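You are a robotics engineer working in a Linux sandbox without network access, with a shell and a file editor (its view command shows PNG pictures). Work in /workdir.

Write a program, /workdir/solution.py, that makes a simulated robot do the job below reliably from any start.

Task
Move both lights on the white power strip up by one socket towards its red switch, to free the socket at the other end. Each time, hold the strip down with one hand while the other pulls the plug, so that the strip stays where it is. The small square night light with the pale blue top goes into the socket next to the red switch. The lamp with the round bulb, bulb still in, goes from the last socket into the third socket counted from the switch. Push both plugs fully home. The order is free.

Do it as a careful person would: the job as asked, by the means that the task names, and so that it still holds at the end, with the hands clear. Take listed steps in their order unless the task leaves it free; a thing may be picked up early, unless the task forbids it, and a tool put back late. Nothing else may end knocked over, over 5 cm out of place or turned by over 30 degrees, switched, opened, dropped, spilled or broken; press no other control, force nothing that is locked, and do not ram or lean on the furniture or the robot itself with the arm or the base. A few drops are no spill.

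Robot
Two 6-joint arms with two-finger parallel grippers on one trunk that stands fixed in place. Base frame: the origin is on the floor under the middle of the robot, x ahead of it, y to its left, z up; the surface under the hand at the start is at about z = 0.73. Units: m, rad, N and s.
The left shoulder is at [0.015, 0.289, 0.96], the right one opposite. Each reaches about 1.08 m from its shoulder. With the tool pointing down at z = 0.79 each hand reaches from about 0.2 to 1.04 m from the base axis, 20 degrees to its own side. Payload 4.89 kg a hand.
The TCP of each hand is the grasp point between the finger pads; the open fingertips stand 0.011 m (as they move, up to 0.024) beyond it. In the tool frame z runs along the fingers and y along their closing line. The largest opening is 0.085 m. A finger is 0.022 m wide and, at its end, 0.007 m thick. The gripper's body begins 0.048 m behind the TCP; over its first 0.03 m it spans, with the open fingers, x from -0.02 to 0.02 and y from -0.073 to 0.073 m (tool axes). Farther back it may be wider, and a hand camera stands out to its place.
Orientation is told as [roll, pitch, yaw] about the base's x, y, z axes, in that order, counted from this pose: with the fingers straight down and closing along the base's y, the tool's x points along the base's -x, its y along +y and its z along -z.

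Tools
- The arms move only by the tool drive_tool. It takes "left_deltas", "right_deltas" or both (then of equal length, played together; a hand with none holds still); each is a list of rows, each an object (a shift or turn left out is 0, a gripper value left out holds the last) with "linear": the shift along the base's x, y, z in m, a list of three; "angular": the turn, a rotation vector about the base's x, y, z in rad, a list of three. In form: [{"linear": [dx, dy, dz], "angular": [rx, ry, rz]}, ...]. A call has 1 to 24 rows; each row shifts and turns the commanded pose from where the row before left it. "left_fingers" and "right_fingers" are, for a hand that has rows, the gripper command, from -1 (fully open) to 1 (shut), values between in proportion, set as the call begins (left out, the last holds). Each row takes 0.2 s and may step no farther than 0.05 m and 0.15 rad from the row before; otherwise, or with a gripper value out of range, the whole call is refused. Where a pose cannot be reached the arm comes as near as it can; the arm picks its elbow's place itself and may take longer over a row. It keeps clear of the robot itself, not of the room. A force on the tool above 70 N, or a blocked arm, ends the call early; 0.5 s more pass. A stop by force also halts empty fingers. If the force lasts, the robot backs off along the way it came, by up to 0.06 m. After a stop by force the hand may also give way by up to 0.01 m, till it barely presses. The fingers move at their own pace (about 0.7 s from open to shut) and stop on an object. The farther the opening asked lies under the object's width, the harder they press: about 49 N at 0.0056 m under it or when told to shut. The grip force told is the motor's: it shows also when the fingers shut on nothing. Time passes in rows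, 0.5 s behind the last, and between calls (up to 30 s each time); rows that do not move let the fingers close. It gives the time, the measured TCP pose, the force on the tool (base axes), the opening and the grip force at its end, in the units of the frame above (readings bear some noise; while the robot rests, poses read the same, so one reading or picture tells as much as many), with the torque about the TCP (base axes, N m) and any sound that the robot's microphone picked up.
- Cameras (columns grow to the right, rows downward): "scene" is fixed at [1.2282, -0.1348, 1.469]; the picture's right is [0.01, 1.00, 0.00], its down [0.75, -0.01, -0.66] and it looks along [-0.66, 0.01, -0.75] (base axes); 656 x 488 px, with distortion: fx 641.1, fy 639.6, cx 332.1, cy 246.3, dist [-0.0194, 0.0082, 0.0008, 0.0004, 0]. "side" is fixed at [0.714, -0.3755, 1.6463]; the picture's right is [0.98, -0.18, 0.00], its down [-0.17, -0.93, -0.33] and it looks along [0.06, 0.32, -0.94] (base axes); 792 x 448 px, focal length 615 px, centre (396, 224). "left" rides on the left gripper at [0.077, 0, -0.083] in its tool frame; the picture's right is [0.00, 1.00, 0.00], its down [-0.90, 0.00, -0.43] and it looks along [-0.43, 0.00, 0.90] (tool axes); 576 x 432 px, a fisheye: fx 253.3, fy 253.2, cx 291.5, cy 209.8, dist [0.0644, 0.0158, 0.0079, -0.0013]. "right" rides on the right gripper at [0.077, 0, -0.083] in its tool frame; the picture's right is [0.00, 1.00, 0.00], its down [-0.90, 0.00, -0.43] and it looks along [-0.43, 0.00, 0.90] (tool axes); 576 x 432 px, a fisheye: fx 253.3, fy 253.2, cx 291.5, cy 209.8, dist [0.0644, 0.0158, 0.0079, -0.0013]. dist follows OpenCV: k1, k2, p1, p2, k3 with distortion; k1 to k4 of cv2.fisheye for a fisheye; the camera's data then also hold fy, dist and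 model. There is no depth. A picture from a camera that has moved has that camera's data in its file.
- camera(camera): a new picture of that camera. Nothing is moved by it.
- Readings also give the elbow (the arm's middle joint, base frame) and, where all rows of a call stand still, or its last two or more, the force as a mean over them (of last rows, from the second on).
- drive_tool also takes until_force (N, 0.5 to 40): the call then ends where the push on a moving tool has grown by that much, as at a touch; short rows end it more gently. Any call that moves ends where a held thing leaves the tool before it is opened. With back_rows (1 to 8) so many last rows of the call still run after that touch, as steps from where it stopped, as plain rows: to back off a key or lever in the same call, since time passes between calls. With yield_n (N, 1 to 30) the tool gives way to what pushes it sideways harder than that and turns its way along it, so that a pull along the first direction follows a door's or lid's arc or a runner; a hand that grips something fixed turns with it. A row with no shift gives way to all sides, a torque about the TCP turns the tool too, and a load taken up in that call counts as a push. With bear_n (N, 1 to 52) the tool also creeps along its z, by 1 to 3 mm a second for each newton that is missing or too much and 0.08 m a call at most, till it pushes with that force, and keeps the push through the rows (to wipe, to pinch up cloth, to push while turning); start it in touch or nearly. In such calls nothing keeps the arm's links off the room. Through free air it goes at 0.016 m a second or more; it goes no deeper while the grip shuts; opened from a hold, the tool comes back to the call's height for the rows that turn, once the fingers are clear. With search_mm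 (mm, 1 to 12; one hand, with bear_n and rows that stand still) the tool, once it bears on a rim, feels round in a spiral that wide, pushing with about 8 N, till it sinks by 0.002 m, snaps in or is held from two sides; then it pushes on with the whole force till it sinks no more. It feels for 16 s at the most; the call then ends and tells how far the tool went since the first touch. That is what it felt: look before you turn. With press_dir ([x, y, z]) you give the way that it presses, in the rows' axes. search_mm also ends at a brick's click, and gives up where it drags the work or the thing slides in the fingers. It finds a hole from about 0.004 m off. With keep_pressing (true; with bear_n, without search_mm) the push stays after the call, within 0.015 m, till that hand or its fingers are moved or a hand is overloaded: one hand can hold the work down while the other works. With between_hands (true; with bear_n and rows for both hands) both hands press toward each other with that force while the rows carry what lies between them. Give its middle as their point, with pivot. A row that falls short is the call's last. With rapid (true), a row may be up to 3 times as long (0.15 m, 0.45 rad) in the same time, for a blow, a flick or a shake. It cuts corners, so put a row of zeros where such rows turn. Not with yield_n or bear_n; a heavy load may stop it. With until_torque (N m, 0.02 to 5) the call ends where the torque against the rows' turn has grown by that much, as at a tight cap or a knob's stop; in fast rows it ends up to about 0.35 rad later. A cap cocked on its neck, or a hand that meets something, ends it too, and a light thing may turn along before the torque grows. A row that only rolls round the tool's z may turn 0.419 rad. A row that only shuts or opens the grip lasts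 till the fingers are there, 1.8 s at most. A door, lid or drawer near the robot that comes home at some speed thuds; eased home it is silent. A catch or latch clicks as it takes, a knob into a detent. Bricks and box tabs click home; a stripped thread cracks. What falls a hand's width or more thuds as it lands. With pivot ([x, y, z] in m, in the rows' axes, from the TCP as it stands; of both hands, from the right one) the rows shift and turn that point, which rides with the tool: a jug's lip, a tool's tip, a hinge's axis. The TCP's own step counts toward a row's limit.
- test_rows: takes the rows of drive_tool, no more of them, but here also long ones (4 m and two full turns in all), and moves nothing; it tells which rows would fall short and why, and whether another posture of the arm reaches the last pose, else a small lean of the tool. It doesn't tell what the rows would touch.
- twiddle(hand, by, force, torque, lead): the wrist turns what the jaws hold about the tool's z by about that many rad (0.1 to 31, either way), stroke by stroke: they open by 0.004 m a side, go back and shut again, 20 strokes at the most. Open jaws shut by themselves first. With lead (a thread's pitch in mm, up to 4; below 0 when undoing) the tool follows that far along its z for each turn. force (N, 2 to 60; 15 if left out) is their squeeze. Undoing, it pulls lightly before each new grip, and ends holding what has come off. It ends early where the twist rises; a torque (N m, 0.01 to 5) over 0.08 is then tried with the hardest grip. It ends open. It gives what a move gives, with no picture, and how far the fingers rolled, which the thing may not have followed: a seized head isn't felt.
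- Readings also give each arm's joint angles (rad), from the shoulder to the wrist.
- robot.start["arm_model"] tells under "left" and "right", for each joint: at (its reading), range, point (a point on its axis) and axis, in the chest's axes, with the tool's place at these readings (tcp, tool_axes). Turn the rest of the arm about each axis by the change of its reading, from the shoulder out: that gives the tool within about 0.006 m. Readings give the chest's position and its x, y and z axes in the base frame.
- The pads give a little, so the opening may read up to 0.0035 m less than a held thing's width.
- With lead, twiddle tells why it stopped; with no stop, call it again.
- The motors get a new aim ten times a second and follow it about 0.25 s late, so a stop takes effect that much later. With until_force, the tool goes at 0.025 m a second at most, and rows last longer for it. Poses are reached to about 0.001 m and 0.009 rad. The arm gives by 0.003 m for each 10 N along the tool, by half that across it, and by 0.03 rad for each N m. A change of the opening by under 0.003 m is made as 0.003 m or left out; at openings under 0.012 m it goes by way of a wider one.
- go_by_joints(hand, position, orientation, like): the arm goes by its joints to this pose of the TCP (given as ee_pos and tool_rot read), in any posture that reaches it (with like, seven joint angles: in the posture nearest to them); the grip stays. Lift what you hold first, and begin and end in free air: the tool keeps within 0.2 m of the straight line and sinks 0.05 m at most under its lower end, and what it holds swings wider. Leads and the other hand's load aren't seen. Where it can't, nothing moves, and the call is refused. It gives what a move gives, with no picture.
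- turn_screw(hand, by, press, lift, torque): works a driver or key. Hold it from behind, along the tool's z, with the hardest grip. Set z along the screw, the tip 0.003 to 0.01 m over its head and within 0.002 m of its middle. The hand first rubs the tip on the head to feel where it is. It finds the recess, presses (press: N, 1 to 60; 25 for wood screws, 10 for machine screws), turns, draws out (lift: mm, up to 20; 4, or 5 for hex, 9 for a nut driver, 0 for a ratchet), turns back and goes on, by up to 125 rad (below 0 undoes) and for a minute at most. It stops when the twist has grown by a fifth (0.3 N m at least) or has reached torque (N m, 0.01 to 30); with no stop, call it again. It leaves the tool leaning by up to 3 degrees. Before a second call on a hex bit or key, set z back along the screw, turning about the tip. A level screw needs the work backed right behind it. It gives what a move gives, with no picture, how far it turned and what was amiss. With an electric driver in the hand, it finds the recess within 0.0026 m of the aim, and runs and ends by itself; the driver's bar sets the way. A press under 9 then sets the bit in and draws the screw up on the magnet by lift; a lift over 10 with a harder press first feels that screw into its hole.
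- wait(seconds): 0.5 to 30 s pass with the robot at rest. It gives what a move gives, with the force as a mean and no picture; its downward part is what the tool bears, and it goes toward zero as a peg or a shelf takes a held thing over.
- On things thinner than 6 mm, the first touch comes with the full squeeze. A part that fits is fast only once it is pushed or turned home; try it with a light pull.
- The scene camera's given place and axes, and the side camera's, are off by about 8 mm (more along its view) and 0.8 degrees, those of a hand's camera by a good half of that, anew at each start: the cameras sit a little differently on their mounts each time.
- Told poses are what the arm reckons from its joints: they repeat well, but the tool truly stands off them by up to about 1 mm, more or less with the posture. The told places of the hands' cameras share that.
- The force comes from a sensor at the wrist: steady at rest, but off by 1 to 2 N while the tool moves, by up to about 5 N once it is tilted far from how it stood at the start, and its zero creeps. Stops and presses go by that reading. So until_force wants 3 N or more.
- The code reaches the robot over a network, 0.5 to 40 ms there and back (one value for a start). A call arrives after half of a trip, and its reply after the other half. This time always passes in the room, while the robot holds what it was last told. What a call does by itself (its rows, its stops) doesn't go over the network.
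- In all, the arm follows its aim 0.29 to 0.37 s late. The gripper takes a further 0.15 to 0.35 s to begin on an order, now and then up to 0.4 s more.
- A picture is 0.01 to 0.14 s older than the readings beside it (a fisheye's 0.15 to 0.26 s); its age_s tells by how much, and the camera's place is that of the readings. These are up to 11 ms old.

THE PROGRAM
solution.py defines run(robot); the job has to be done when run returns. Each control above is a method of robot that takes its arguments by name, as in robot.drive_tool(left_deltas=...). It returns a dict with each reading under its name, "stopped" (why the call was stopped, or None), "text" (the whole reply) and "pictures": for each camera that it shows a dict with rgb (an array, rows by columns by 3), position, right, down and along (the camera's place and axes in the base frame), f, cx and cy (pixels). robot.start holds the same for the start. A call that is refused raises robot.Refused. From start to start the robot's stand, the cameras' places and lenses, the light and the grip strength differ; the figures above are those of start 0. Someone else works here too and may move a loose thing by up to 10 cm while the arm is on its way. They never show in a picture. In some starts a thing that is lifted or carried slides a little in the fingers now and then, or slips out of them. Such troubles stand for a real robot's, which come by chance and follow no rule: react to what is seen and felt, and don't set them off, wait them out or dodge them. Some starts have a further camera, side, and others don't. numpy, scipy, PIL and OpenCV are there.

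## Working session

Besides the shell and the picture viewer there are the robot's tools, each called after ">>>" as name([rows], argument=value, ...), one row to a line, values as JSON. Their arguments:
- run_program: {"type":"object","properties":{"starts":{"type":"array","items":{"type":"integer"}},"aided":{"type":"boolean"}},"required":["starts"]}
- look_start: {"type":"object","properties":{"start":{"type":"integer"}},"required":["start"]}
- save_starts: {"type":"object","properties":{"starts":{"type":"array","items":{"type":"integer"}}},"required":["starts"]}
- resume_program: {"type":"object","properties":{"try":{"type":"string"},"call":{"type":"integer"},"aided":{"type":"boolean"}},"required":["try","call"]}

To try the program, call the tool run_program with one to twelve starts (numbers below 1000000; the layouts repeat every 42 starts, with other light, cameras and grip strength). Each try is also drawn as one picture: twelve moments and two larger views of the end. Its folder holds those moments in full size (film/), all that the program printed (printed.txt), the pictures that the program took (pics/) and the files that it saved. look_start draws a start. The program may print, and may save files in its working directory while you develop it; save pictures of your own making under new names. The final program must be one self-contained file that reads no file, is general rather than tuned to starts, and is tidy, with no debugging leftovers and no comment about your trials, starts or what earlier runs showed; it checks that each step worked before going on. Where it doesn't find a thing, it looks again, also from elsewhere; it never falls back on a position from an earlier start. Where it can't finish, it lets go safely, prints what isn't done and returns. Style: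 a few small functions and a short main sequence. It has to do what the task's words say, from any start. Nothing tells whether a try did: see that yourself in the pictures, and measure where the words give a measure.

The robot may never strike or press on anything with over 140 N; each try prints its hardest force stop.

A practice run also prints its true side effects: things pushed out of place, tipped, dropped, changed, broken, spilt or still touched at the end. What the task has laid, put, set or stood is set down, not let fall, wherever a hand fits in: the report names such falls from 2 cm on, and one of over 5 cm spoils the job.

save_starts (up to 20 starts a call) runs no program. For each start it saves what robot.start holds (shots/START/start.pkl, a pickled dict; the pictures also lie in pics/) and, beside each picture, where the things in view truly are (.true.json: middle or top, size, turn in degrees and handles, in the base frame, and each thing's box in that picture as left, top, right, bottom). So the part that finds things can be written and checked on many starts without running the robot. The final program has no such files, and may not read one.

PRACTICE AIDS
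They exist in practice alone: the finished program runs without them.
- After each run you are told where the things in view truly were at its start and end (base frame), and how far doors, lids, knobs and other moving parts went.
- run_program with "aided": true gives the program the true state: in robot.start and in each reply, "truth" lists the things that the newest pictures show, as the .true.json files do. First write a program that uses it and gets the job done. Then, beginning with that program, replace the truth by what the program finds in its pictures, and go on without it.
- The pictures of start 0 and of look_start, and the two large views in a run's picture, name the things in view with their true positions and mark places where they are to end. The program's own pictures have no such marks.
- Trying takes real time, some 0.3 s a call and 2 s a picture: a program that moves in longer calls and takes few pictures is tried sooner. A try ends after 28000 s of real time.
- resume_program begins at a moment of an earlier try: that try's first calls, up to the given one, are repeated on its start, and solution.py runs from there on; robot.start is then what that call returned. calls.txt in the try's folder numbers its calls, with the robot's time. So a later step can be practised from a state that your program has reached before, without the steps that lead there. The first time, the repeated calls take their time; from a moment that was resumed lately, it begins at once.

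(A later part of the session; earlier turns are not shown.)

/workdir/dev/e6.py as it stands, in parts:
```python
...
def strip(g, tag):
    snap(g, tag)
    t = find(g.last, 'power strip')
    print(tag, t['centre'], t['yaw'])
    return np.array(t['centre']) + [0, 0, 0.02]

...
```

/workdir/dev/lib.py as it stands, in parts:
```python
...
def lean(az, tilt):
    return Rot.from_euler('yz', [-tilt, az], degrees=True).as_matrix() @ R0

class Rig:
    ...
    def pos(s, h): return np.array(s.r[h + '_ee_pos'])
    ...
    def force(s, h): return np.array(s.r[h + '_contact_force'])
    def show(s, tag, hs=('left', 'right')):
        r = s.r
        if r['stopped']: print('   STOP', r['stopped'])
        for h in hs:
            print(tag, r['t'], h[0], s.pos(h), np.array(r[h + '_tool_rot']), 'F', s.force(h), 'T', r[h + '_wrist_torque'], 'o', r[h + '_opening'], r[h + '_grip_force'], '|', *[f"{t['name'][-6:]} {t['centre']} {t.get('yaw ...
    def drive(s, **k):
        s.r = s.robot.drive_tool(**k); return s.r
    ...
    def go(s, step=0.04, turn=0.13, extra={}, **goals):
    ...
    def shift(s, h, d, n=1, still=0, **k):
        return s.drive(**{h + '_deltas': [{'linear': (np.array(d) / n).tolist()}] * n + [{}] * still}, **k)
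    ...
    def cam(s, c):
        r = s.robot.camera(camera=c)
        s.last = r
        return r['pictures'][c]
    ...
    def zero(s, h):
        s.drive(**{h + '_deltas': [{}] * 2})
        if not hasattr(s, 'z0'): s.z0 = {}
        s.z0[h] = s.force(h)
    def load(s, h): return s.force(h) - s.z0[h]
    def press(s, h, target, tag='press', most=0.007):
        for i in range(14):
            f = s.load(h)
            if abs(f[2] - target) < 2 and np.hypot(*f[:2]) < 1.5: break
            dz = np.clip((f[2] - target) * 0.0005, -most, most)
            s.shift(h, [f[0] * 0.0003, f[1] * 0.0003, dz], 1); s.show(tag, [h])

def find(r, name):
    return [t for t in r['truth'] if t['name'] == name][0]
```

>>> run_program(starts=[1,2,3,4,5,6,7,8], aided=true)

```text
start 1: the program ran to its end; ended at 136 s after 129 calls; force stops 0; side effects: none; picture: runs/009_start1/film.png
truly, at the start (base frame, m): power strip middle [0.825, -0.18, 0.75], turned -90.0 degrees; plug-in night light middle [0.825, -0.18, 0.77], turned -90.0 degrees; plug-in lamp holder middle [0.825, -0.282, 0.783], turned -90.0 degrees; steel nail middle [0.385, -0.247, 0.835], turned -97.0 degrees; steel nail middle [0.391, -0.2, 0.835], turned -97.0 degrees; steel nail middle [0.408, -0.063, 0.835], turned -97.0 degrees; frosted plastic glass middle [0.548, -0.009, 0.763], turned -70.0 degrees; steel nail middle [0.395, -0.153, 0.835], turned -97.0 degrees; steel nail middle [0.403, -0.107, 0.835], turned -97.0 degrees; measuring tape hook middle [0.561, -0.069, 0.747], slid to -0.0 (shut 0.0, open 0.045); tape measure middle [0.601, -0.078, 0.747], turned -143.0 degrees; yellow tape marker middle [0.609, -0.272, 0.73], turned -101.0 degrees; tape lock slider middle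 [0.569, -0.097, 0.747], slid to 0.0 (shut 0.0, open 0.007); plastic spoon middle [0.367, 0.154, 0.785], turned -149.0 degrees; polystyrene foam block middle [0.4, -0.152, 0.776], turned -97.0 degrees; yellow tape marker middle [0.688, -0.385, 0.73], turned -173.0 degrees
truly, at the end (base frame, m): power strip middle [0.823, -0.18, 0.75], turned -91.0 degrees; plug-in night light middle [0.824, -0.128, 0.77], turned -90.0 degrees; plug-in lamp holder middle [0.822, -0.231, 0.783], turned -90.0 degrees; power strip switch middle [0.824, -0.083, 0.772], turned to 12.0 degrees (shut -12.0, open 12.0); led light bulb middle [0.823, -0.231, 0.857], turned -90.0 degrees; yellow tape marker middle [0.897, -0.245, 0.73], turned -114.0 degrees; wrist strap middle [0.643, -0.15, 0.736]; crumpled tissue middle [0.943, 0.055, 0.747], its own corners [[0.918, 0.0, 0.752], [0.909, -0.006, 0.759], [1.008, 0.025, 0.739], [1.004, 0.024, 0.734]], 28% lying open; blue tape marker middle [0.758, -0.294, 0.73], turned -134.0 degrees; deep plastic plate middle [0.962, 0.065, 0.746], turned -90.0 degrees; tape measure middle [0.601, -0.078, 0.747], turned -143.0 degrees; tape lock slider middle [0.569, -0.097, 0.747], slid to 0.0 (shut 0.0, open 0.007); measuring tape hook middle [0.561, -0.069, 0.747], slid to -0.0 (shut 0.0, open 0.045); white tape marker middle [0.774, -0.375, 0.73], turned -104.0 degrees; plastic bowl middle [0.794, 0.176, 0.761], turned -90.0 degrees; white tape marker middle [0.692, -0.359, 0.73], turned -99.0 degrees
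truly, parts that move: measuring tape hook slides from 0 (shut) to 45 (open) mm: -0 at the start, -0 to -0 on the way, -0 at the end; tape lock slider slides from 0 (shut) to 7 (open) mm: 0 at the start, 0 to 0 on the way, 0 at the end; power strip switch turns from -12 (shut) to 12 (open) degrees: 12 at the start, 12 to 12 on the way, 12 at the end; second strip socket slides from 0 (shut) to 0 (open) mm: 0.2 at the start, 0.2 to 0.2 on the way, 0.2 at the end; first strip socket slides from 0 (shut) to 0 (open) mm: 0 at the start, 0 to 0 on the way, 0 at the end

start 2: the program ran to its end; ended at 137 s after 133 calls; force stops 0; side effects: none; picture: runs/009_start2/film.png
truly, at the start (base frame, m): power strip middle [0.825, -0.13, 0.75], turned -90.0 degrees; plug-in night light middle [0.825, -0.13, 0.77], turned -90.0 degrees; plug-in lamp holder middle [0.825, -0.232, 0.783], turned -90.0 degrees; steel nail middle [0.385, -0.197, 0.835], turned -97.0 degrees; steel nail middle [0.408, -0.013, 0.835], turned -97.0 degrees; frosted plastic glass middle [0.548, 0.041, 0.763], turned -70.0 degrees; steel nail middle [0.403, -0.057, 0.835], turned -97.0 degrees; steel nail middle [0.391, -0.15, 0.835], turned -97.0 degrees; plastic spoon middle [0.367, 0.204, 0.785], turned -149.0 degrees; yellow tape marker middle [0.688, -0.335, 0.73], turned -173.0 degrees; yellow tape marker middle [0.61, -0.509, 0.73], turned -128.0 degrees; yellow tape marker middle [0.609, -0.222, 0.73], turned -101.0 degrees; white tape marker middle [0.692, -0.309, 0.73], turned -99.0 degrees; white tape marker middle [0.585, -0.529, 0.73], turned -152.0 degrees; measuring tape hook middle [0.561, -0.019, 0.747], slid to -0.0 (shut 0.0, open 0.045); steel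 nail middle [0.395, -0.103, 0.835], turned -97.0 degrees
truly, at the end (base frame, m): power strip middle [0.824, -0.128, 0.75], turned -91.0 degrees; plug-in night light middle [0.825, -0.077, 0.77], turned -91.0 degrees; plug-in lamp holder middle [0.823, -0.18, 0.783], turned -91.0 degrees; power strip switch middle [0.826, -0.032, 0.772], turned to 12.0 degrees (shut -12.0, open 12.0); led light bulb middle [0.823, -0.18, 0.857], turned -91.0 degrees; yellow tape marker middle [0.897, -0.195, 0.73], turned -114.0 degrees; wrist strap middle [0.643, -0.1, 0.736]; crumpled tissue middle [0.943, 0.105, 0.747], its own corners [[0.918, 0.05, 0.752], [0.909, 0.044, 0.759], [1.008, 0.075, 0.739], [1.004, 0.074, 0.734]], 28% lying open; blue tape marker middle [0.758, -0.244, 0.73], turned -134.0 degrees; deep plastic plate middle [0.962, 0.115, 0.746], turned -90.0 degrees; tape measure middle [0.601, -0.028, 0.747], turned -143.0 degrees; tape lock slider middle [0.569, -0.047, 0.747], slid to 0.0 (shut 0.0, open 0.007); measuring tape hook middle [0.561, -0.019, 0.747], slid to -0.0 (shut 0.0, open 0.045); white tape marker middle [0.774, -0.325, 0.73], turned -104.0 degrees; plastic bowl middle [0.794, 0.226, 0.761], turned -90.0 degrees; white tape marker middle [0.692, -0.309, 0.73], turned -99.0 degrees
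truly, parts that move: measuring tape hook slides from 0 (shut) to 45 (open) mm: -0 at the start, -0 to -0 on the way, -0 at the end; tape lock slider slides from 0 (shut) to 7 (open) mm: 0 at the start, 0 to 0 on the way, 0 at the end; power strip switch turns from -12 (shut) to 12 (open) degrees: 12 at the start, 11.9 to 12 on the way, 12 at the end; second strip socket slides from 0 (shut) to 0 (open) mm: 0 at the start, 0 to 0 on the way, 0 at the end; first strip socket slides from 0 (shut) to 0 (open) mm: 0 at the start, 0 to 0 on the way, -0 at the end

start 3: the program ran to its end; ended at 136 s after 136 calls; force stops 0; side effects: none; picture: runs/009_start3/film.png
truly, at the start (base frame, m): power strip middle [0.875, -0.13, 0.75], turned -90.0 degrees; plug-in night light middle [0.875, -0.13, 0.77], turned -90.0 degrees; plug-in lamp holder middle [0.875, -0.232, 0.783], turned -90.0 degrees; third strip socket middle [0.875, -0.181, 0.733], slid to 0.0 (shut 0.0, open 0.0); frosted plastic glass middle [0.598, 0.041, 0.763], turned -70.0 degrees; steel nail middle [0.458, -0.014, 0.835], turned -97.0 degrees; measuring tape hook middle [0.611, -0.019, 0.747], slid to -0.0 (shut 0.0, open 0.045); tape measure middle [0.651, -0.029, 0.747], turned -143.0 degrees; steel nail middle [0.453, -0.058, 0.835], turned -97.0 degrees; tape lock slider middle [0.619, -0.048, 0.747], slid to 0.0 (shut 0.0, open 0.007); plastic spoon middle [0.417, 0.204, 0.785], turned -149.0 degrees; steel nail middle [0.445, -0.103, 0.835], turned -97.0 degrees; large plastic mug middle [0.401, 0.21, 0.773], turned 120.0 degrees; wrist strap middle [0.693, -0.1, 0.736]; plastic bowl middle [0.844, 0.226, 0.761], turned -90.0 degrees; polystyrene foam block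 middle [0.45, -0.102, 0.776], turned -97.0 degrees
truly, at the end (base frame, m): power strip middle [0.874, -0.129, 0.75], turned -91.0 degrees; plug-in night light middle [0.875, -0.078, 0.77], turned -90.0 degrees; plug-in lamp holder middle [0.874, -0.181, 0.783], turned -90.0 degrees; power strip switch middle [0.876, -0.033, 0.772], turned to 12.0 degrees (shut -12.0, open 12.0); led light bulb middle [0.874, -0.18, 0.857], turned -90.0 degrees; yellow tape marker middle [0.947, -0.196, 0.73], turned -114.0 degrees; wrist strap middle [0.693, -0.1, 0.736]; crumpled tissue middle [0.993, 0.105, 0.747], its own corners [[0.968, 0.05, 0.752], [0.959, 0.044, 0.759], [1.058, 0.075, 0.739], [1.054, 0.074, 0.734]], 28% lying open; blue tape marker middle [0.808, -0.244, 0.73], turned -134.0 degrees; deep plastic plate middle [1.012, 0.115, 0.746], turned -90.0 degrees; tape measure middle [0.651, -0.029, 0.747], turned -143.0 degrees; tape lock slider middle [0.619, -0.048, 0.747], slid to 0.0 (shut 0.0, open 0.007); measuring tape hook middle [0.611, -0.019, 0.747], slid to -0.0 (shut 0.0, open 0.045); plastic bowl middle [0.844, 0.226, 0.761], turned -90.0 degrees; white tape marker middle [0.824, -0.325, 0.73], turned -104.0 degrees; white tape marker middle [0.742, -0.309, 0.73], turned -99.0 degrees
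truly, parts that move: third strip socket slides from 0 (shut) to 0 (open) mm: 0 at the start, 0 to 0 on the way, 0 at the end; measuring tape hook slides from 0 (shut) to 45 (open) mm: -0 at the start, -0 to -0 on the way, -0 at the end; tape lock slider slides from 0 (shut) to 7 (open) mm: 0 at the start, 0 to 0 on the way, 0 at the end; power strip switch turns from -12 (shut) to 12 (open) degrees: 12 at the start, 12 to 12 on the way, 12 at the end; second strip socket slides from 0 (shut) to 0 (open) mm: 0 at the start, 0 to 0 on the way, 0 at the end; first strip socket slides from 0 (shut) to 0 (open) mm: 0 at the start, 0 to 0 on the way, 0 at the end

start 4: the program ran to its end; ended at 142 s after 139 calls; force stops 0; side effects: none; picture: runs/009_start4/film.png
truly, at the start (base frame, m): power strip middle [0.825, -0.18, 0.75], turned -90.0 degrees; plug-in night light middle [0.825, -0.18, 0.77], turned -90.0 degrees; plug-in lamp holder middle [0.825, -0.282, 0.783], turned -90.0 degrees; third strip socket middle [0.825, -0.231, 0.733], slid to 0.0 (shut 0.0, open 0.0); steel nail middle [0.408, -0.063, 0.835], turned -97.0 degrees; steel nail middle [0.385, -0.247, 0.835], turned -97.0 degrees; frosted plastic glass middle [0.548, -0.009, 0.763], turned -70.0 degrees; steel nail middle [0.403, -0.107, 0.835], turned -97.0 degrees; steel nail middle [0.391, -0.2, 0.835], turned -97.0 degrees; measuring tape hook middle [0.561, -0.069, 0.747], slid to -0.0 (shut 0.0, open 0.045); tape measure middle [0.601, -0.078, 0.747], turned -143.0 degrees; tape lock slider middle [0.569, -0.097, 0.747], slid to 0.0 (shut 0.0, open 0.007); plastic spoon middle [0.367, 0.154, 0.785], turned -149.0 degrees; steel nail middle [0.395, -0.153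, 0.835], turned -97.0 degrees; large plastic mug middle [0.351, 0.161, 0.773], turned 120.0 degrees; polystyrene foam block middle [0.4, -0.152, 0.776], turned -97.0 degrees
truly, at the end (base frame, m): power strip middle [0.824, -0.181, 0.75], turned -91.0 degrees; plug-in night light middle [0.825, -0.129, 0.77], turned -90.0 degrees; plug-in lamp holder middle [0.824, -0.232, 0.783], turned -90.0 degrees; power strip switch middle [0.826, -0.084, 0.772], turned to 12.0 degrees (shut -12.0, open 12.0); led light bulb middle [0.824, -0.232, 0.857], turned -90.0 degrees; second strip socket middle [0.824, -0.181, 0.733], slid to 0.0 (shut 0.0, open 0.0); yellow tape marker middle [0.897, -0.245, 0.73], turned -114.0 degrees; wrist strap middle [0.643, -0.15, 0.736]; crumpled tissue middle [0.943, 0.055, 0.747], its own corners [[0.918, 0.0, 0.752], [0.909, -0.006, 0.759], [1.008, 0.025, 0.739], [1.004, 0.024, 0.734]], 28% lying open; blue tape marker middle [0.758, -0.294, 0.73], turned -134.0 degrees; deep plastic plate middle [0.962, 0.065, 0.746], turned -90.0 degrees; tape measure middle [0.601, -0.078, 0.747], turned -143.0 degrees; tape lock slider middle [0.569, -0.097, 0.747], slid to 0.0 (shut 0.0, open 0.007); measuring tape hook middle [0.561, -0.069, 0.747], slid to -0.0 (shut 0.0, open 0.045); white tape marker middle [0.774, -0.375, 0.73], turned -104.0 degrees; plastic bowl middle [0.794, 0.176, 0.761], turned -90.0 degrees
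truly, parts that move: third strip socket slides from 0 (shut) to 0 (open) mm: 0 at the start, 0 to 0 on the way, 0 at the end; measuring tape hook slides from 0 (shut) to 45 (open) mm: -0 at the start, -0 to -0 on the way, -0 at the end; tape lock slider slides from 0 (shut) to 7 (open) mm: 0 at the start, 0 to 0 on the way, 0 at the end; power strip switch turns from -12 (shut) to 12 (open) degrees: 12 at the start, 12 to 12 on the way, 12 at the end; second strip socket slides from 0 (shut) to 0 (open) mm: 0 at the start, 0 to 0 on the way, 0 at the end; first strip socket slides from 0 (shut) to 0 (open) mm: 0 at the start, 0 to 0 on the way, 0 at the end

start 5: the program ran to its end; ended at 135 s after 131 calls; force stops 0; side effects: none; picture: runs/009_start5/film.png
truly, at the start (base frame, m): power strip middle [0.825, -0.13, 0.75], turned -90.0 degrees; plug-in night light middle [0.825, -0.13, 0.77], turned -90.0 degrees; plug-in lamp holder middle [0.825, -0.232, 0.783], turned -90.0 degrees; yellow tape marker middle [0.688, -0.335, 0.73], turned -173.0 degrees; white tape marker middle [0.692, -0.309, 0.73], turned -99.0 degrees; led light bulb middle [0.825, -0.232, 0.857], turned -90.0 degrees; yellow tape marker middle [0.609, -0.222, 0.73], turned -101.0 degrees; yellow tape marker middle [0.61, -0.509, 0.73], turned -128.0 degrees; white tape marker middle [0.585, -0.529, 0.73], turned -152.0 degrees; green tape marker middle [0.75, -0.449, 0.73], turned -92.0 degrees; white tape marker middle [0.774, -0.325, 0.73], turned -104.0 degrees; steel nail middle [0.385, -0.197, 0.835], turned -97.0 degrees; blue tape marker middle [0.758, -0.244, 0.73], turned -134.0 degrees; green tape marker middle [0.802, -0.367, 0.73], turned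 -172.0 degrees; steel nail middle [0.391, -0.15, 0.835], turned -97.0 degrees; frosted plastic glass middle [0.548, 0.041, 0.763], turned -70.0 degrees
truly, at the end (base frame, m): power strip middle [0.822, -0.13, 0.75], turned -91.0 degrees; plug-in night light middle [0.823, -0.079, 0.77], turned -90.0 degrees; plug-in lamp holder middle [0.822, -0.18, 0.783], turned -90.0 degrees; power strip switch middle [0.823, -0.033, 0.772], turned to 12.0 degrees (shut -12.0, open 12.0); led light bulb middle [0.822, -0.18, 0.857], turned -90.0 degrees; yellow tape marker middle [0.897, -0.195, 0.73], turned -114.0 degrees; wrist strap middle [0.643, -0.1, 0.736]; crumpled tissue middle [0.943, 0.105, 0.747], its own corners [[0.918, 0.05, 0.752], [0.909, 0.044, 0.759], [1.008, 0.075, 0.739], [1.004, 0.074, 0.734]], 28% lying open; blue tape marker middle [0.758, -0.244, 0.73], turned -134.0 degrees; deep plastic plate middle [0.962, 0.115, 0.746], turned -90.0 degrees; tape measure middle [0.601, -0.028, 0.747], turned -143.0 degrees; tape lock slider middle [0.569, -0.047, 0.747], slid to 0.0 (shut 0.0, open 0.007); measuring tape hook middle [0.561, -0.019, 0.747], slid to -0.0 (shut 0.0, open 0.045); white tape marker middle [0.774, -0.325, 0.73], turned -104.0 degrees; plastic bowl middle [0.794, 0.226, 0.761], turned -90.0 degrees; yellow tape marker middle [0.609, -0.222, 0.73], turned -101.0 degrees
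truly, parts that move: power strip switch turns from -12 (shut) to 12 (open) degrees: 12 at the start, 12 to 12 on the way, 12 at the end; tape lock slider slides from 0 (shut) to 7 (open) mm: 0 at the start, 0 to 0 on the way, 0 at the end; second strip socket slides from 0 (shut) to 0 (open) mm: 0.2 at the start, 0.2 to 0.2 on the way, 0.2 at the end; first strip socket slides from 0 (shut) to 0 (open) mm: 0 at the start, 0 to 0 on the way, -0 at the end; measuring tape hook slides from 0 (shut) to 45 (open) mm: -0 at the start, -0 to -0 on the way, -0 at the end

start 6: the program ran to its end; ended at 130 s after 137 calls; force stops 0; side effects: none; picture: runs/009_start6/film.png
truly, at the start (base frame, m): power strip middle [0.875, -0.13, 0.75], turned -90.0 degrees; plug-in night light middle [0.875, -0.13, 0.77], turned -90.0 degrees; plug-in lamp holder middle [0.875, -0.232, 0.783], turned -90.0 degrees; steel nail middle [0.435, -0.197, 0.835], turned -97.0 degrees; steel nail middle [0.458, -0.014, 0.835], turned -97.0 degrees; steel nail middle [0.441, -0.15, 0.835], turned -97.0 degrees; plastic spoon middle [0.417, 0.204, 0.785], turned -149.0 degrees; yellow tape marker middle [0.659, -0.223, 0.73], turned -101.0 degrees; yellow tape marker middle [0.738, -0.335, 0.73], turned -173.0 degrees; white tape marker middle [0.742, -0.309, 0.73], turned -99.0 degrees; steel nail middle [0.453, -0.058, 0.835], turned -97.0 degrees; frosted plastic glass middle [0.598, 0.041, 0.763], turned -70.0 degrees; large plastic mug middle [0.401, 0.21, 0.773], turned 120.0 degrees; yellow tape marker middle [0.66, -0.509, 0.73], turned -128.0 degrees; led light bulb middle [0.875, -0.232, 0.857], turned -90.0 degrees; steel nail middle [0.445, -0.103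, 0.835], turned -97.0 degrees
truly, at the end (base frame, m): power strip middle [0.876, -0.132, 0.75], turned -89.0 degrees; plug-in night light middle [0.875, -0.08, 0.77], turned -89.0 degrees; plug-in lamp holder middle [0.877, -0.182, 0.783], turned -89.0 degrees; power strip switch middle [0.875, -0.035, 0.772], turned to 12.0 degrees (shut -12.0, open 12.0); led light bulb middle [0.877, -0.181, 0.857], turned -89.0 degrees; second strip socket middle [0.876, -0.132, 0.733], slid to 0.0 (shut 0.0, open 0.0); yellow tape marker middle [0.947, -0.196, 0.73], turned -114.0 degrees; wrist strap middle [0.693, -0.1, 0.736]; crumpled tissue middle [0.993, 0.105, 0.747], its own corners [[0.968, 0.05, 0.752], [0.959, 0.044, 0.759], [1.058, 0.075, 0.739], [1.054, 0.074, 0.734]], 28% lying open; blue tape marker middle [0.808, -0.244, 0.73], turned -134.0 degrees; deep plastic plate middle [1.012, 0.115, 0.746], turned -90.0 degrees; tape measure middle [0.651, -0.029, 0.747], turned -143.0 degrees; tape lock slider middle [0.619, -0.048, 0.747], slid to 0.0 (shut 0.0, open 0.007); white tape marker middle [0.824, -0.325, 0.73], turned -104.0 degrees; plastic bowl middle [0.844, 0.226, 0.761], turned -90.0 degrees; white tape marker middle [0.742, -0.309, 0.73], turned -99.0 degrees
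truly, parts that move: measuring tape hook slides from 0 (shut) to 45 (open) mm: -0 at the start, -0 to -0 on the way, -0 at the end; power strip switch turns from -12 (shut) to 12 (open) degrees: 12 at the start, 12 to 12 on the way, 12 at the end; tape lock slider slides from 0 (shut) to 7 (open) mm: 0 at the start, 0 to 0 on the way, 0 at the end; second strip socket slides from 0 (shut) to 0 (open) mm: 0 at the start, 0 to 0 on the way, 0 at the end; first strip socket slides from 0 (shut) to 0 (open) mm: 0 at the start, 0 to 0 on the way, 0 at the end

start 7: the program ran to its end; ended at 142 s after 135 calls; force stops 0; side effects: none; picture: runs/009_start7/film.png
truly, at the start (base frame, m): power strip middle [0.825, -0.18, 0.75], turned -90.0 degrees; plug-in night light middle [0.825, -0.18, 0.77], turned -90.0 degrees; plug-in lamp holder middle [0.825, -0.282, 0.783], turned -90.0 degrees; steel nail middle [0.385, -0.247, 0.835], turned -97.0 degrees; frosted plastic glass middle [0.548, -0.009, 0.763], turned -70.0 degrees; tape measure middle [0.601, -0.078, 0.747], turned -143.0 degrees; steel nail middle [0.391, -0.2, 0.835], turned -97.0 degrees; measuring tape hook middle [0.561, -0.069, 0.747], slid to -0.0 (shut 0.0, open 0.045); plastic bowl middle [0.794, 0.176, 0.761], turned -90.0 degrees; steel nail middle [0.408, -0.063, 0.835], turned -97.0 degrees; tape lock slider middle [0.569, -0.097, 0.747], slid to 0.0 (shut 0.0, open 0.007); yellow tape marker middle [0.61, -0.559, 0.73], turned -128.0 degrees; white tape marker middle [0.585, -0.579, 0.73], turned -152.0 degrees; power strip switch middle [0.825, -0.083, 0.772], turned to 12.0 degrees (shut -12.0, open 12.0); steel nail middle [0.395, -0.153, 0.835], turned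 -97.0 degrees; steel nail middle [0.403, -0.107, 0.835], turned -97.0 degrees
truly, at the end (base frame, m): power strip middle [0.824, -0.18, 0.75], turned -91.0 degrees; plug-in night light middle [0.825, -0.129, 0.77], turned -90.0 degrees; plug-in lamp holder middle [0.823, -0.231, 0.783], turned -90.0 degrees; power strip switch middle [0.825, -0.083, 0.772], turned to 12.0 degrees (shut -12.0, open 12.0); led light bulb middle [0.823, -0.231, 0.857], turned -90.0 degrees; yellow tape marker middle [0.897, -0.245, 0.73], turned -114.0 degrees; wrist strap middle [0.643, -0.15, 0.736]; crumpled tissue middle [0.943, 0.055, 0.747], its own corners [[0.918, 0.0, 0.752], [0.909, -0.006, 0.759], [1.008, 0.025, 0.739], [1.004, 0.024, 0.734]], 28% lying open; blue tape marker middle [0.758, -0.294, 0.73], turned -134.0 degrees; deep plastic plate middle [0.962, 0.065, 0.746], turned -90.0 degrees; tape measure middle [0.601, -0.078, 0.747], turned -143.0 degrees; tape lock slider middle [0.569, -0.097, 0.747], slid to 0.0 (shut 0.0, open 0.007); measuring tape hook middle [0.561, -0.069, 0.747], slid to -0.0 (shut 0.0, open 0.045); white tape marker middle [0.774, -0.375, 0.73], turned -104.0 degrees; plastic bowl middle [0.794, 0.176, 0.761], turned -90.0 degrees; white tape marker middle [0.692, -0.359, 0.73], turned -99.0 degrees
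truly, parts that move: measuring tape hook slides from 0 (shut) to 45 (open) mm: -0 at the start, -0 to -0 on the way, -0 at the end; tape lock slider slides from 0 (shut) to 7 (open) mm: 0 at the start, 0 to 0 on the way, 0 at the end; power strip switch turns from -12 (shut) to 12 (open) degrees: 12 at the start, 12 to 12 on the way, 12 at the end; second strip socket slides from 0 (shut) to 0 (open) mm: 0 at the start, 0 to 0 on the way, 0 at the end; first strip socket slides from 0 (shut) to 0 (open) mm: 0 at the start, 0 to 0 on the way, -0 at the end

start 8: the program ran to its end; ended at 96 s after 99 calls; force stops 1, the hardest at 70 N; side effects: power strip was pushed out of place; night light is still touched; lamp holder is still touched; picture: runs/009_start8/film.png
truly, at the start (base frame, m): power strip middle [0.825, -0.13, 0.75], turned -90.0 degrees; plug-in night light middle [0.825, -0.13, 0.77], turned -90.0 degrees; plug-in lamp holder middle [0.825, -0.232, 0.783], turned -90.0 degrees; steel nail middle [0.385, -0.197, 0.835], turned -97.0 degrees; steel nail middle [0.408, -0.013, 0.835], turned -97.0 degrees; frosted plastic glass middle [0.548, 0.041, 0.763], turned -70.0 degrees; plastic spoon middle [0.367, 0.204, 0.785], turned -149.0 degrees; steel nail middle [0.391, -0.15, 0.835], turned -97.0 degrees; steel nail middle [0.403, -0.057, 0.835], turned -97.0 degrees; yellow tape marker middle [0.61, -0.509, 0.73], turned -128.0 degrees; white tape marker middle [0.585, -0.529, 0.73], turned -152.0 degrees; large plastic mug middle [0.351, 0.211, 0.773], turned 120.0 degrees; measuring tape hook middle [0.561, -0.019, 0.747], slid to -0.0 (shut 0.0, open 0.045); yellow tape marker middle [0.688, -0.335, 0.73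], turned -173.0 degrees; yellow tape marker middle [0.609, -0.222, 0.73], turned -101.0 degrees; tape measure middle [0.601, -0.028, 0.747], turned -143.0 degrees
truly, at the end (base frame, m): power strip middle [0.833, -0.076, 0.76], turned -93.0 degrees; plug-in night light middle [0.834, -0.075, 0.794], turned -102.0 degrees; plug-in lamp holder middle [0.83, -0.18, 0.802], turned -93.0 degrees; led light bulb middle [0.832, -0.182, 0.876], turned -93.0 degrees; yellow tape marker middle [0.897, -0.195, 0.73], turned -114.0 degrees; blue tape marker middle [0.758, -0.244, 0.73], turned -134.0 degrees; power strip switch middle [0.838, 0.022, 0.775], turned to 12.0 degrees (shut -12.0, open 12.0); white tape marker middle [0.774, -0.325, 0.73], turned -104.0 degrees; red tape marker middle [0.904, -0.348, 0.73], turned -102.0 degrees; white tape marker middle [0.692, -0.309, 0.73], turned -99.0 degrees; wrist strap middle [0.643, -0.1, 0.736]; green tape marker middle [0.802, -0.367, 0.73], turned -172.0 degrees; yellow tape marker middle [0.688, -0.335, 0.73], turned -173.0 degrees; yellow tape marker middle [0.609, -0.222, 0.73], turned -101.0 degrees; tape measure middle [0.601, -0.028, 0.747], turned -143.0 degrees; crumpled tissue middle [0.944, 0.117, 0.747], its own corners [[0.915, 0.063, 0.752], [0.905, 0.058, 0.759], [1.006, 0.081, 0.739], [1.002, 0.081, 0.734]], 28% lying open
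truly, parts that move: measuring tape hook slides from 0 (shut) to 45 (open) mm: -0 at the start, -0 to -0 on the way, -0 at the end; tape lock slider slides from 0 (shut) to 7 (open) mm: 0 at the start, 0 to 0 on the way, 0 at the end; power strip switch turns from -12 (shut) to 12 (open) degrees: 12 at the start, 12 to 12 on the way, 12 at the end; second strip socket slides from 0 (shut) to 0 (open) mm: 0 at the start, 0 to 0 on the way, 0 at the end
```

```bash
cd /workdir
cat > dev/stat.py <<'E'
import re,sys,glob
num=lambda s:[float(x) for x in re.findall(r'-?\d+\.?\d*',s)]
for d in sorted(glob.glob(sys.argv[1])):
    out=[];cur=None
    for l in open(d+'/log.txt'):
        m=re.match(r'(\w+) ([\d.]+) ([lr]) \[(.*?)\] \[(.*?)\] F \[(.*?)\] T \[(.*?)\] o (\S+) (\S+) \|(.*)',l)
        if not m:
            if 'STOP' in l and 'as was asked' not in l: print(d,l.strip())
            continue
        tag,h=m[1],m[3];p=num(m[4]);f=num(m[6])
        if tag=='grip' and h=='r': cur=dict(grip=float(m[9]),z0=p[2],pull=0,push=0,lz=[]);out.append(cur)
        if cur is None: continue
        if tag=='pull' and h=='r': cur['pull']=max(cur['pull'],-f[2])
        if tag=='pull' and h=='l': cur['lz'].append(p[2])
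        if tag=='push':
            if p[2]>cur['z0']+0.002: cur['push']=max(cur['push'],f[2])
            cur['end']=round((p[2]-cur['z0'])*1e3,1);cur['fend']=f[2]
        if tag=='down': cur['down']=round((p[2]-cur['z0'])*1e3,1)
    for c in out: c['lz']=round((max(c['lz'])-min(c['lz']))*1e3,1)
    print(d[-8:],out)
E
python3 dev/stat.py 'runs/009_*'; grep -A32 '^grip' runs/009_start8/log.txt | head -36 | sed 's/holder.*//; s/ T \[.*\] o/ o/' | cut -c1-190
```

```text
9_start1 [{'grip': 45.4, 'z0': 0.8009, 'pull': 21.2, 'push': 20.9, 'lz': 0.0, 'down': 11.6, 'end': -0.6, 'fend': 42.7}, {'grip': 46.1, 'z0': 0.804, 'pull': 22.6, 'push': 27.6, 'lz': 0.0, 'down': 12.1, 'end': -0.4, 'fend': 43.9}]
9_start2 [{'grip': 43.8, 'z0': 0.8008, 'pull': 17.9, 'push': 19.8, 'lz': 0.0, 'down': 16.7, 'end': -4.2, 'fend': 40.2}, {'grip': 44.6, 'z0': 0.8035, 'pull': 16.3, 'push': 18.7, 'lz': 0.0, 'down': 11.7, 'end': -0.9, 'fend': 44.7}]
9_start3 [{'grip': 36.3, 'z0': 0.8009, 'pull': 21.6, 'push': 23.5, 'lz': 0.0, 'down': 11.4, 'end': -5.5, 'fend': 39.7}, {'grip': 36.9, 'z0': 0.8038, 'pull': 19.9, 'push': 19.3, 'lz': 0.0, 'down': 11.7, 'end': -2.0, 'fend': 43.5}]
9_start4 [{'grip': 46.3, 'z0': 0.8005, 'pull': 21.7, 'push': 26.8, 'lz': 0.0, 'down': 12.1, 'end': -0.6, 'fend': 45.3}, {'grip': 47.2, 'z0': 0.8043, 'pull': 21.0, 'push': 20.6, 'lz': 0.0, 'down': 13.2, 'end': -0.1, 'fend': 42.2}]
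9_start5 [{'grip': 63.1, 'z0': 0.8005, 'pull': 28.0, 'push': 27.9, 'lz': 0.3, 'down': 12.1, 'end': -0.1, 'fend': 42.4}, {'grip': 64.4, 'z0': 0.8042, 'pull': 17.9, 'push': 21.3, 'lz': 0.0, 'down': 11.9, 'end': 0.0, 'fend': 43.5}]
9_start6 [{'grip': 50.4, 'z0': 0.8019, 'pull': 19.8, 'push': 24.6, 'lz': 0.0, 'down': 15.5, 'end': -0.9, 'fend': 45.2}, {'grip': 51.1, 'z0': 0.804, 'pull': 22.1, 'push': 30.0, 'lz': 0.0, 'down': 17.2, 'end': 0.0, 'fend': 43.9}]
9_start7 [{'grip': 63.6, 'z0': 0.8004, 'pull': 21.9, 'push': 18.4, 'lz': 0.0, 'down': 11.7, 'end': 0.0, 'fend': 43.7}, {'grip': 65.8, 'z0': 0.8034, 'pull': 33.9, 'push': 27.3, 'lz': 0.0, 'down': 12.8, 'end': 0.1, 'fend': 43.3}]
runs/009_start8 STOP stopped in row 1 (left hand): the force on the tool passed its limit at 70 N (the readings are from after the stop); the commanded pose is now the measured one
9_start8 [{'grip': 50.2, 'z0': 0.8007, 'pull': 28.4, 'push': 44.9, 'lz': 0.4, 'down': 18.0, 'end': 17.7, 'fend': 44.9}, {'grip': 48.6, 'z0': 0.8072, 'pull': 17.9, 'push': 0, 'lz': 8.6}]
grip 31.5 l [ 0.8237 -0.0487  0.7951] [ 0.033 -0.642 -1.417] F [ 1.  -2.1 54.2] o 0.0 41.5 |  strip [0.825, -0.13, 0.75] -91.0 0;  light [0.825, -0.13, 0.77] -90.0 0; 
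grip 31.5 r [ 0.824  -0.1298  0.8007] [ 0.    -0.529 -0.002] F [ 0.1 -1.7  1.6] o 0.0485 50.2 |  strip [0.825, -0.13, 0.75] -91.0 0;  light [0.825, -0.13, 0.77] -90.0 0; 
pull 32.4 l [ 0.8238 -0.0486  0.7951] [ 0.032 -0.642 -1.415] F [ 0.6 -2.1 54.5] o 0.0 41.9 |  strip [0.825, -0.13, 0.75] -91.0 0;  light [0.826, -0.13, 0.77] -90.0 0; 
pull 32.4 r [ 0.8242 -0.1297  0.8007] [-0.002 -0.525  0.   ] F [-1.1  0.  -5. ] o 0.0485 50.5 |  strip [0.825, -0.13, 0.75] -91.0 0;  light [0.826, -0.13, 0.77] -90.0 0; 
pull 33.2 l [ 0.8238 -0.0486  0.7951] [ 0.032 -0.642 -1.415] F [ 0.  -2.  55.2] o 0.0 42.2 |  strip [0.825, -0.13, 0.75] -91.0 0;  light [0.826, -0.13, 0.77] -90.0 0; 
pull 33.2 r [ 0.8243 -0.1299  0.8007] [ 0.    -0.525  0.   ] F [ -1.3   2.8 -14.5] o 0.0485 50.5 |  strip [0.825, -0.13, 0.75] -91.0 0;  light [0.826, -0.13, 0.77] -90.0 0; 
pull 34.0 l [ 0.8238 -0.0487  0.7951] [ 0.032 -0.642 -1.415] F [-0.2 -1.8 55.1] o 0.0 42.1 |  strip [0.825, -0.13, 0.75] -91.0 0;  light [0.826, -0.13, 0.77] -90.0 0; 
pull 34.0 r [ 0.8245 -0.1298  0.8008] [ 0.    -0.518 -0.002] F [ -2.2  -0.5 -19.2] o 0.0485 50.4 |  strip [0.825, -0.13, 0.75] -91.0 0;  light [0.826, -0.13, 0.77] -90.0 0; 
pull 34.8 l [ 0.8238 -0.0486  0.7951] [ 0.03  -0.643 -1.416] F [-0.8 -1.8 55.7] o 0.0 42.0 |  strip [0.825, -0.13, 0.75] -91.0 0;  light [0.826, -0.13, 0.77] -90.0 0; 
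pull 34.8 r [ 0.8245 -0.1298  0.8009] [ 0.    -0.52  -0.002] F [ -2.1   1.2 -25.6] o 0.0485 50.4 |  strip [0.825, -0.13, 0.75] -91.0 0;  light [0.826, -0.13, 0.77] -90.0 0; 
pull 35.6 l [ 0.8238 -0.0486  0.7953] [ 0.03  -0.643 -1.416] F [-0.9 -1.6 56. ] o 0.0 42.1 |  strip [0.825, -0.13, 0.75] -91.0 0;  light [0.826, -0.13, 0.771] -90.0 0; 
pull 35.6 r [ 0.8244 -0.1296  0.8012] [-0.004 -0.522  0.   ] F [ -0.9  -0.2 -28.4] o 0.0485 49.5 |  strip [0.825, -0.13, 0.75] -91.0 0;  light [0.826, -0.13, 0.771] -90.0 0; 
pull 36.4 l [ 0.8238 -0.0483  0.7955] [ 0.03  -0.643 -1.416] F [-0.9 -1.  56.5] o 0.0 41.7 |  strip [0.826, -0.13, 0.751] -91.0 0;  light [0.826, -0.13, 0.773] -90.0 0; 
pull 36.4 r [ 0.8246 -0.1296  0.8035] [-0.004 -0.52   0.   ] F [ -0.6  -0.5 -27.9] o 0.0485 49.9 |  strip [0.826, -0.13, 0.751] -91.0 0;  light [0.826, -0.13, 0.773] -90.0 0; 
pull 37.2 l [ 0.8248 -0.0486  0.7952] [ 0.038 -0.644 -1.417] F [ 3.8 -2.5 53.9] o 0.0 42.1 |  strip [0.827, -0.13, 0.75] -90.0 0;  light [0.828, -0.129, 0.791] -90.0 0; 
pull 37.2 r [ 0.8261 -0.129   0.8212] [ 0.003 -0.536 -0.002] F [-0.2  0.3  0.2] o 0.0485 50.6 |  strip [0.827, -0.13, 0.75] -90.0 0;  light [0.828, -0.129, 0.791] -90.0 0; 
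out 39.2 l [ 0.8248 -0.0486  0.7952] [ 0.037 -0.644 -1.417] F [ 4.  -2.9 53.8] o 0.0 41.2 |  strip [0.827, -0.13, 0.75] -90.0 0;  light [0.825, -0.131, 0.803] -90.0 0; 
out 39.2 r [ 0.8235 -0.1304  0.8339] [ 0.    -0.525  0.   ] F [-0.5  0.9 -1.1] o 0.0485 50.1 |  strip [0.827, -0.13, 0.75] -90.0 0;  light [0.825, -0.131, 0.803] -90.0 0; 
ease 40.1 l [ 0.8251 -0.0488  0.7954] [ 0.025 -0.632 -1.411] F [ 3.7 -1.6 36.9] o 0.0 42.1 |  strip [0.827, -0.13, 0.75] -90.0 0;  light [0.825, -0.131, 0.803] -90.0 0; 
ease 40.9 l [ 0.8252 -0.049   0.7955] [ 0.021 -0.623 -1.407] F [ 7.1 -2.2 20. ] o 0.0 41.6 |  strip [0.827, -0.13, 0.75] -90.0 0;  light [0.826, -0.131, 0.803] -90.0 0; 
ease 41.7 l [ 0.8251 -0.0491  0.7956] [ 0.005 -0.613 -1.398] F [ 2.8 -1.4  4.4] o 0.0 41.5 |  strip [0.827, -0.13, 0.75] -90.0 0;  light [0.826, -0.131, 0.802] -90.0 0; 
ease 42.5 l [ 0.8251 -0.0491  0.7957] [-0.002 -0.609 -1.394] F [-0.4 -1.1  1.9] o 0.0 42.1 |  strip [0.827, -0.13, 0.75] -90.0 0;  light [0.826, -0.131, 0.802] -90.0 0; 
away 44.7 l [0.8247 0.0508 0.8348] [ 0.    -0.611 -1.397] F [ 0.5 -1.5 -0.7] o 0.0 30.6 |  strip [0.827, -0.13, 0.75] -90.0 0;  light [0.826, -0.13, 0.802] -90.0 0; 
away 44.7 r [ 0.8248 -0.1294  0.8324] [ 0.    -0.523  0.   ] F [-0.1  0.9 -1.1] o 0.0485 50.3 |  strip [0.827, -0.13, 0.75] -90.0 0;  light [0.826, -0.13, 0.802] -90.0 0; 
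away [0.827, -0.13, 0.75] -90.0
over 46.8 r [ 0.8245 -0.0791  0.8339] [-0.002 -0.526  0.   ] F [ 0.6 -0.1 -1.2] o 0.0485 50.0 |  strip [0.831, -0.089, 0.75] -97.0 0;  light [0.826, -0.08, 0.803] -90.0 0; 
   STOP stopped in row 8 (right hand): the force on the tool changed by as much as was asked; the commanded pose now lies on the row's line, as far along as the tool got
down 49.9 r [ 0.8246 -0.0793  0.8187] [ 0.    -0.524 -0.002] F [0.1 0.9 0.2] o 0.0485 50.6 |  strip [0.831, -0.089, 0.75] -97.0 0;  light [0.826, -0.08, 0.788] -90.0 0; 
push 50.7 r [ 0.8245 -0.0793  0.8187] [ 0.    -0.525 -0.002] F [-0.8  0.3  3.5] o 0.0488 50.7 |  strip [0.831, -0.089, 0.75] -97.0 0;  light [0.826, -0.08, 0.788] -90.0 0; 
push 51.5 r [ 0.8244 -0.0793  0.8187] [ 0.002 -0.525 -0.002] F [-2.1 -0.3  8.4] o 0.0488 50.6 |  strip [0.831, -0.089, 0.75] -97.0 0;  light [0.826, -0.08, 0.788] -90.0 0; 
push 52.3 r [ 0.8244 -0.0793  0.8187] [ 0.002 -0.527 -0.002] F [-2.7 -0.6 11.8] o 0.0488 50.6 |  strip [0.831, -0.089, 0.75] -97.0 0;  light [0.826, -0.08, 0.788] -90.0 0; 
push 53.1 r [ 0.8239 -0.0794  0.8185] [ 0.002 -0.536 -0.001] F [-0.5 -0.2 16.4] o 0.0488 50.3 |  strip [0.831, -0.089, 0.75] -97.0 0;  light [0.826, -0.08, 0.788] -90.0 0; 
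push 53.9 r [ 0.8242 -0.0794  0.8185] [ 0.002 -0.533 -0.002] F [-2.9 -1.2 19.9] o 0.0488 50.5 |  strip [0.831, -0.089, 0.75] -97.0 0;  light [0.826, -0.08, 0.788] -90.0 0; 
push 54.7 r [ 0.8238 -0.0794  0.8185] [ 0.002 -0.538 -0.004] F [-0.7 -1.1 25.4] o 0.0488 50.4 |  strip [0.831, -0.089, 0.75] -97.0 0;  light [0.826, -0.08, 0.788] -90.0 0; 
--
grip 82.4 l [ 0.831  -0.1148  0.8109] [ 0.078 -0.639 -1.192] F [ 0.5 -4.4  5.7] o 0.0 30.6 |  strip [0.831, -0.074, 0.75] -93.0 0;  light [0.831, -0.075, 0.784] -98.0 53; 
```

```bash
cd /workdir
python3 - <<'E'
import pickle,glob,numpy as np
np.set_printoptions(precision=1,suppress=True)
for d in sorted(glob.glob('runs/009_*')):
    D=pickle.load(open(d+'/data.pkl','rb'));k=-1;o=[]
    for e in D:
        if e['tag']=='grip': k+=1
        if e['tag'] in('grip','out','away','over','home') and e['cam']=='right':
            t=[t for t in e['truth'] if t['name']==['plug-in night light','plug-in lamp holder'][k]]
            if t:
                v=(np.array(t[0]['centre'])-e['read']['right_ee_pos'])*1e3
                if e['tag']=='grip': v0=v
                else: o.append(f"{v-v0}t{t[0]['tilt']}")
    print(d[-1],*o)
    ks=set(k for e in D for k in e['read'])
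print(ks)
E
cat > dev/e7.py <<'E'
import sys, pickle
def run(robot):
    sys.stdout = open('log.txt', 'w')
    g = Rig(robot)
    c = np.array(find(robot.start, 'power strip')['centre']) + [0, 0, 0.02]
    g.go(right=(np.r_[g.pos('right')[:2], 1.0], None), left=(np.r_[g.pos('left')[:2], 1.0], None))
    RR, RL = lean(0, 30), lean(-80, 35)
    hold = c + [0, 0.076, 0] - RL @ [0.011, 0, 0.024]
    grip = c + [0, 0, 0.029]
    g.go(right=(grip - RR[:, 2] * 0.10 + [0, 0, 0.06], RR), left=(hold + [0, 0.1, 0.14], RL), extra={'right_fingers': -0.45, 'left_fingers': 1})
    g.go(right=(grip - RR[:, 2] * 0.07, RR), left=(hold + [0, 0.02, 0.05], RL)); g.cam('right')
    g.go(right=(grip, RR), left=(hold + [0, 0, 0.008], RL), step=0.012); g.show('around')
    g.zero('left'); g.zero('right')
    g.shift('left', [0, 0, -0.015], 6, until_force=4); g.show('touch', ['left'])
    g.press('left', 55)
    g.grip('right', 0, 3); g.show('grip')
    p0 = g.pos('right')
    for cap, a in ((14, 0.03), (14, 0.06), (18, 0.03), (18, 0.06), (18, 0.06), (22, 0.03), (22, 0.06), (26, 0.06), (30, 0.06)):
        for i in range(5):
            f = g.load('right')
            if f[2] < -cap + 1.5 or g.pos('right')[2] - p0[2] > 0.008: break
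            g.shift('right', [f[0] * 0.0002, f[1] * 0.0002, min(0.004, (cap + f[2]) * 0.0003)], 1); g.show('pull', ['right'])
        if g.pos('right')[2] - p0[2] > 0.008: break
        for rows in ([a], [-a, -a], [a]):
            g.drive(right_deltas=[{'angular': [w, 0, 0]} for w in rows], pivot=[0, 0, -0.05]); g.show(f'rock{cap}', ['right'])
        print('pivot')
    g.drive(right_deltas=[{}] * 2)
    g.go(right=(p0 + [0, 0, 0.016], RR)); g.show('out'); g.cam('right')
    for i in range(14):
        f = g.load('right')
        g.shift('right', [f[0] * 0.0002, f[1] * 0.0002, -0.0025], 1); g.show('push', ['right'])
        im = g.cam('right')['rgb'][255:290, 270:320].reshape(-1, 3).mean(0)
        print(im, [l for l in g.r['text'].split('\n') if 'sound' in l or 'hear' in l or 'click' in l])
        if g.force('right')[2] > 42: break
    sys.stdout.flush()
E
cat dev/lib.py dev/e7.py > solution.py
```

```text
1 [0.7 0.3 0.9]t1 [0.3 0.  0.3]t1 [-0.1 -0.1 -0.2]t1 [-0.6 -0.2  0.6]t0 [-0.5  0.2  0. ]t1 [-0.6  0.2  0.4]t1 [-1.2  0.5  0.5]t1 [-0.8  0.6  0.4]t0
2 [0.3 0.2 0.5]t1 [ 0.4 -0.4  0.2]t1 [ 0.  -0.2  0. ]t1 [0.4 0.2 4.2]t0 [-0.1 -0.5  0.4]t1 [-0.5  0.  -0.1]t1 [-0.1 -0.1 -0.1]t1 [-0.5 -0.2  0.9]t0
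3 [1.1 0.3 0.1]t0 [ 0.9 -0.3 -0.1]t0 [ 0.3 -0.3  0.7]t0 [0.6 0.4 5.5]t0 [ 0.3  0.1 -0.4]t1 [0.  1.  0.2]t1 [ 0.   0.2 -0.2]t1 [0.5 0.3 2. ]t0
4 [ 0.2 -0.1  0.2]t1 [ 0.1 -0.7  0.6]t1 [ 0.1 -0.2  0.8]t1 [ 0.8 -0.6  0.6]t0 [ 0.5 -0.3 -0.5]t0 [ 0.6  0.3 -0.1]t0 [ 0.  -0.1 -0.5]t0 [ 0.2 -0.   0.1]t0
5 [0.9 0.4 0.3]t0 [ 0.4 -0.1  0.6]t0 [-0.1 -0.4  0.4]t0 [0.6 0.1 0.1]t1 [ 0.4 -0.6 -0.2]t1 [ 0.9 -0.4 -0.1]t1 [ 1.1  0.3 -0.1]t1 [0.1 0.  0. ]t1
6 [ 0.6 -0.1  0. ]t0 [0.2 0.3 0.4]t0 [-0.2 -0.4  1.2]t1 [-1.1 -0.6  0.9]t0 [-0.3  0.5 -0.3]t1 [0.1 0.7 0. ]t1 [ 0.5  0.7 -0.3]t1 [0.9 1.  0. ]t1
7 [-0.2 -0.1  0.4]t1 [-0.2  0.3 -0.3]t1 [0.3 0.2 0.4]t1 [0.7 0.3 0. ]t0 [-0.6 -0.  -0.2]t0 [-0.8 -0.3 -0.5]t0 [-1.   0.4 -0.5]t0 [ 0.1  0.1 -0.1]t1
8 [ 0.5 -0.4 -0.2]t0 [ 0.2 -0.4  0.3]t0 [ 0.5 -0.7 -0.2]t0 [ 0.7 -0.3  0.3]t1
{'right_joint angles', 'stops so far', 'chest axes', 't', 'left_ee_pos', 'left_mean force', 'stopped in row 1 (left hand)', 'right_opening', 'chest position', 'left_contact_force', 'left_opening', 'right_grip_force', 'stopped', 'left_grip_force', "left joints allow a turn about the tool's z of", "right joints allow a turn about the tool's z of", 'right_ee_pos', 'right_elbow', 'left_joint angles', 'right_mean force', 'right_tool_rot', 'right_wrist_torque', 'left_wrist_torque', 'left_tool_rot', 'left_elbow', 'right_contact_force'}
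```

>>> run_program(starts=[5], aided=true)

```text
start 5: the program ran to its end; ended at 54 s after 66 calls; force stops 0; side effects: power strip is still touched; night light is still touched; picture: runs/010_start5/film.png
truly, at the start (base frame, m): power strip middle [0.825, -0.13, 0.75], turned -90.0 degrees; plug-in night light middle [0.825, -0.13, 0.77], turned -90.0 degrees; plug-in lamp holder middle [0.825, -0.232, 0.783], turned -90.0 degrees; yellow tape marker middle [0.688, -0.335, 0.73], turned -173.0 degrees; white tape marker middle [0.692, -0.309, 0.73], turned -99.0 degrees; led light bulb middle [0.825, -0.232, 0.857], turned -90.0 degrees; yellow tape marker middle [0.609, -0.222, 0.73], turned -101.0 degrees; yellow tape marker middle [0.61, -0.509, 0.73], turned -128.0 degrees; white tape marker middle [0.585, -0.529, 0.73], turned -152.0 degrees; green tape marker middle [0.75, -0.449, 0.73], turned -92.0 degrees; white tape marker middle [0.774, -0.325, 0.73], turned -104.0 degrees; steel nail middle [0.385, -0.197, 0.835], turned -97.0 degrees; blue tape marker middle [0.758, -0.244, 0.73], turned -134.0 degrees; green tape marker middle [0.802, -0.367, 0.73], turned -172.0 degrees; steel nail middle [0.391, -0.15, 0.835], turned -97.0 degrees; frosted plastic glass middle [0.548, 0.041, 0.763], turned -70.0 degrees
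truly, at the end (base frame, m): power strip middle [0.825, -0.13, 0.75], turned -90.0 degrees; plug-in night light middle [0.825, -0.13, 0.77], turned -90.0 degrees; plug-in lamp holder middle [0.825, -0.232, 0.783], turned -90.0 degrees; power strip switch middle [0.825, -0.033, 0.772], turned to 12.0 degrees (shut -12.0, open 12.0); led light bulb middle [0.825, -0.232, 0.857], turned -90.0 degrees; yellow tape marker middle [0.897, -0.195, 0.73], turned -114.0 degrees; blue tape marker middle [0.758, -0.244, 0.73], turned -134.0 degrees; wrist strap middle [0.643, -0.1, 0.736]; crumpled tissue middle [0.943, 0.105, 0.747], its own corners [[0.918, 0.05, 0.752], [0.909, 0.044, 0.759], [1.008, 0.075, 0.739], [1.004, 0.074, 0.734]], 28% lying open; white tape marker middle [0.774, -0.325, 0.73], turned -104.0 degrees; deep plastic plate middle [0.962, 0.115, 0.746], turned -90.0 degrees; tape measure middle [0.601, -0.028, 0.747], turned -143.0 degrees; white tape marker middle [0.692, -0.309, 0.73], turned -99.0 degrees; red tape marker middle [0.904, -0.348, 0.73], turned -102.0 degrees; yellow tape marker middle [0.609, -0.222, 0.73], turned -101.0 degrees; green tape marker middle [0.802, -0.367, 0.73], turned -172.0 degrees
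truly, parts that move: power strip switch turns from -12 (shut) to 12 (open) degrees: 12 at the start, 12 to 12 on the way, 12 at the end; tape lock slider slides from 0 (shut) to 7 (open) mm: 0 at the start, 0 to 0 on the way, 0 at the end
```

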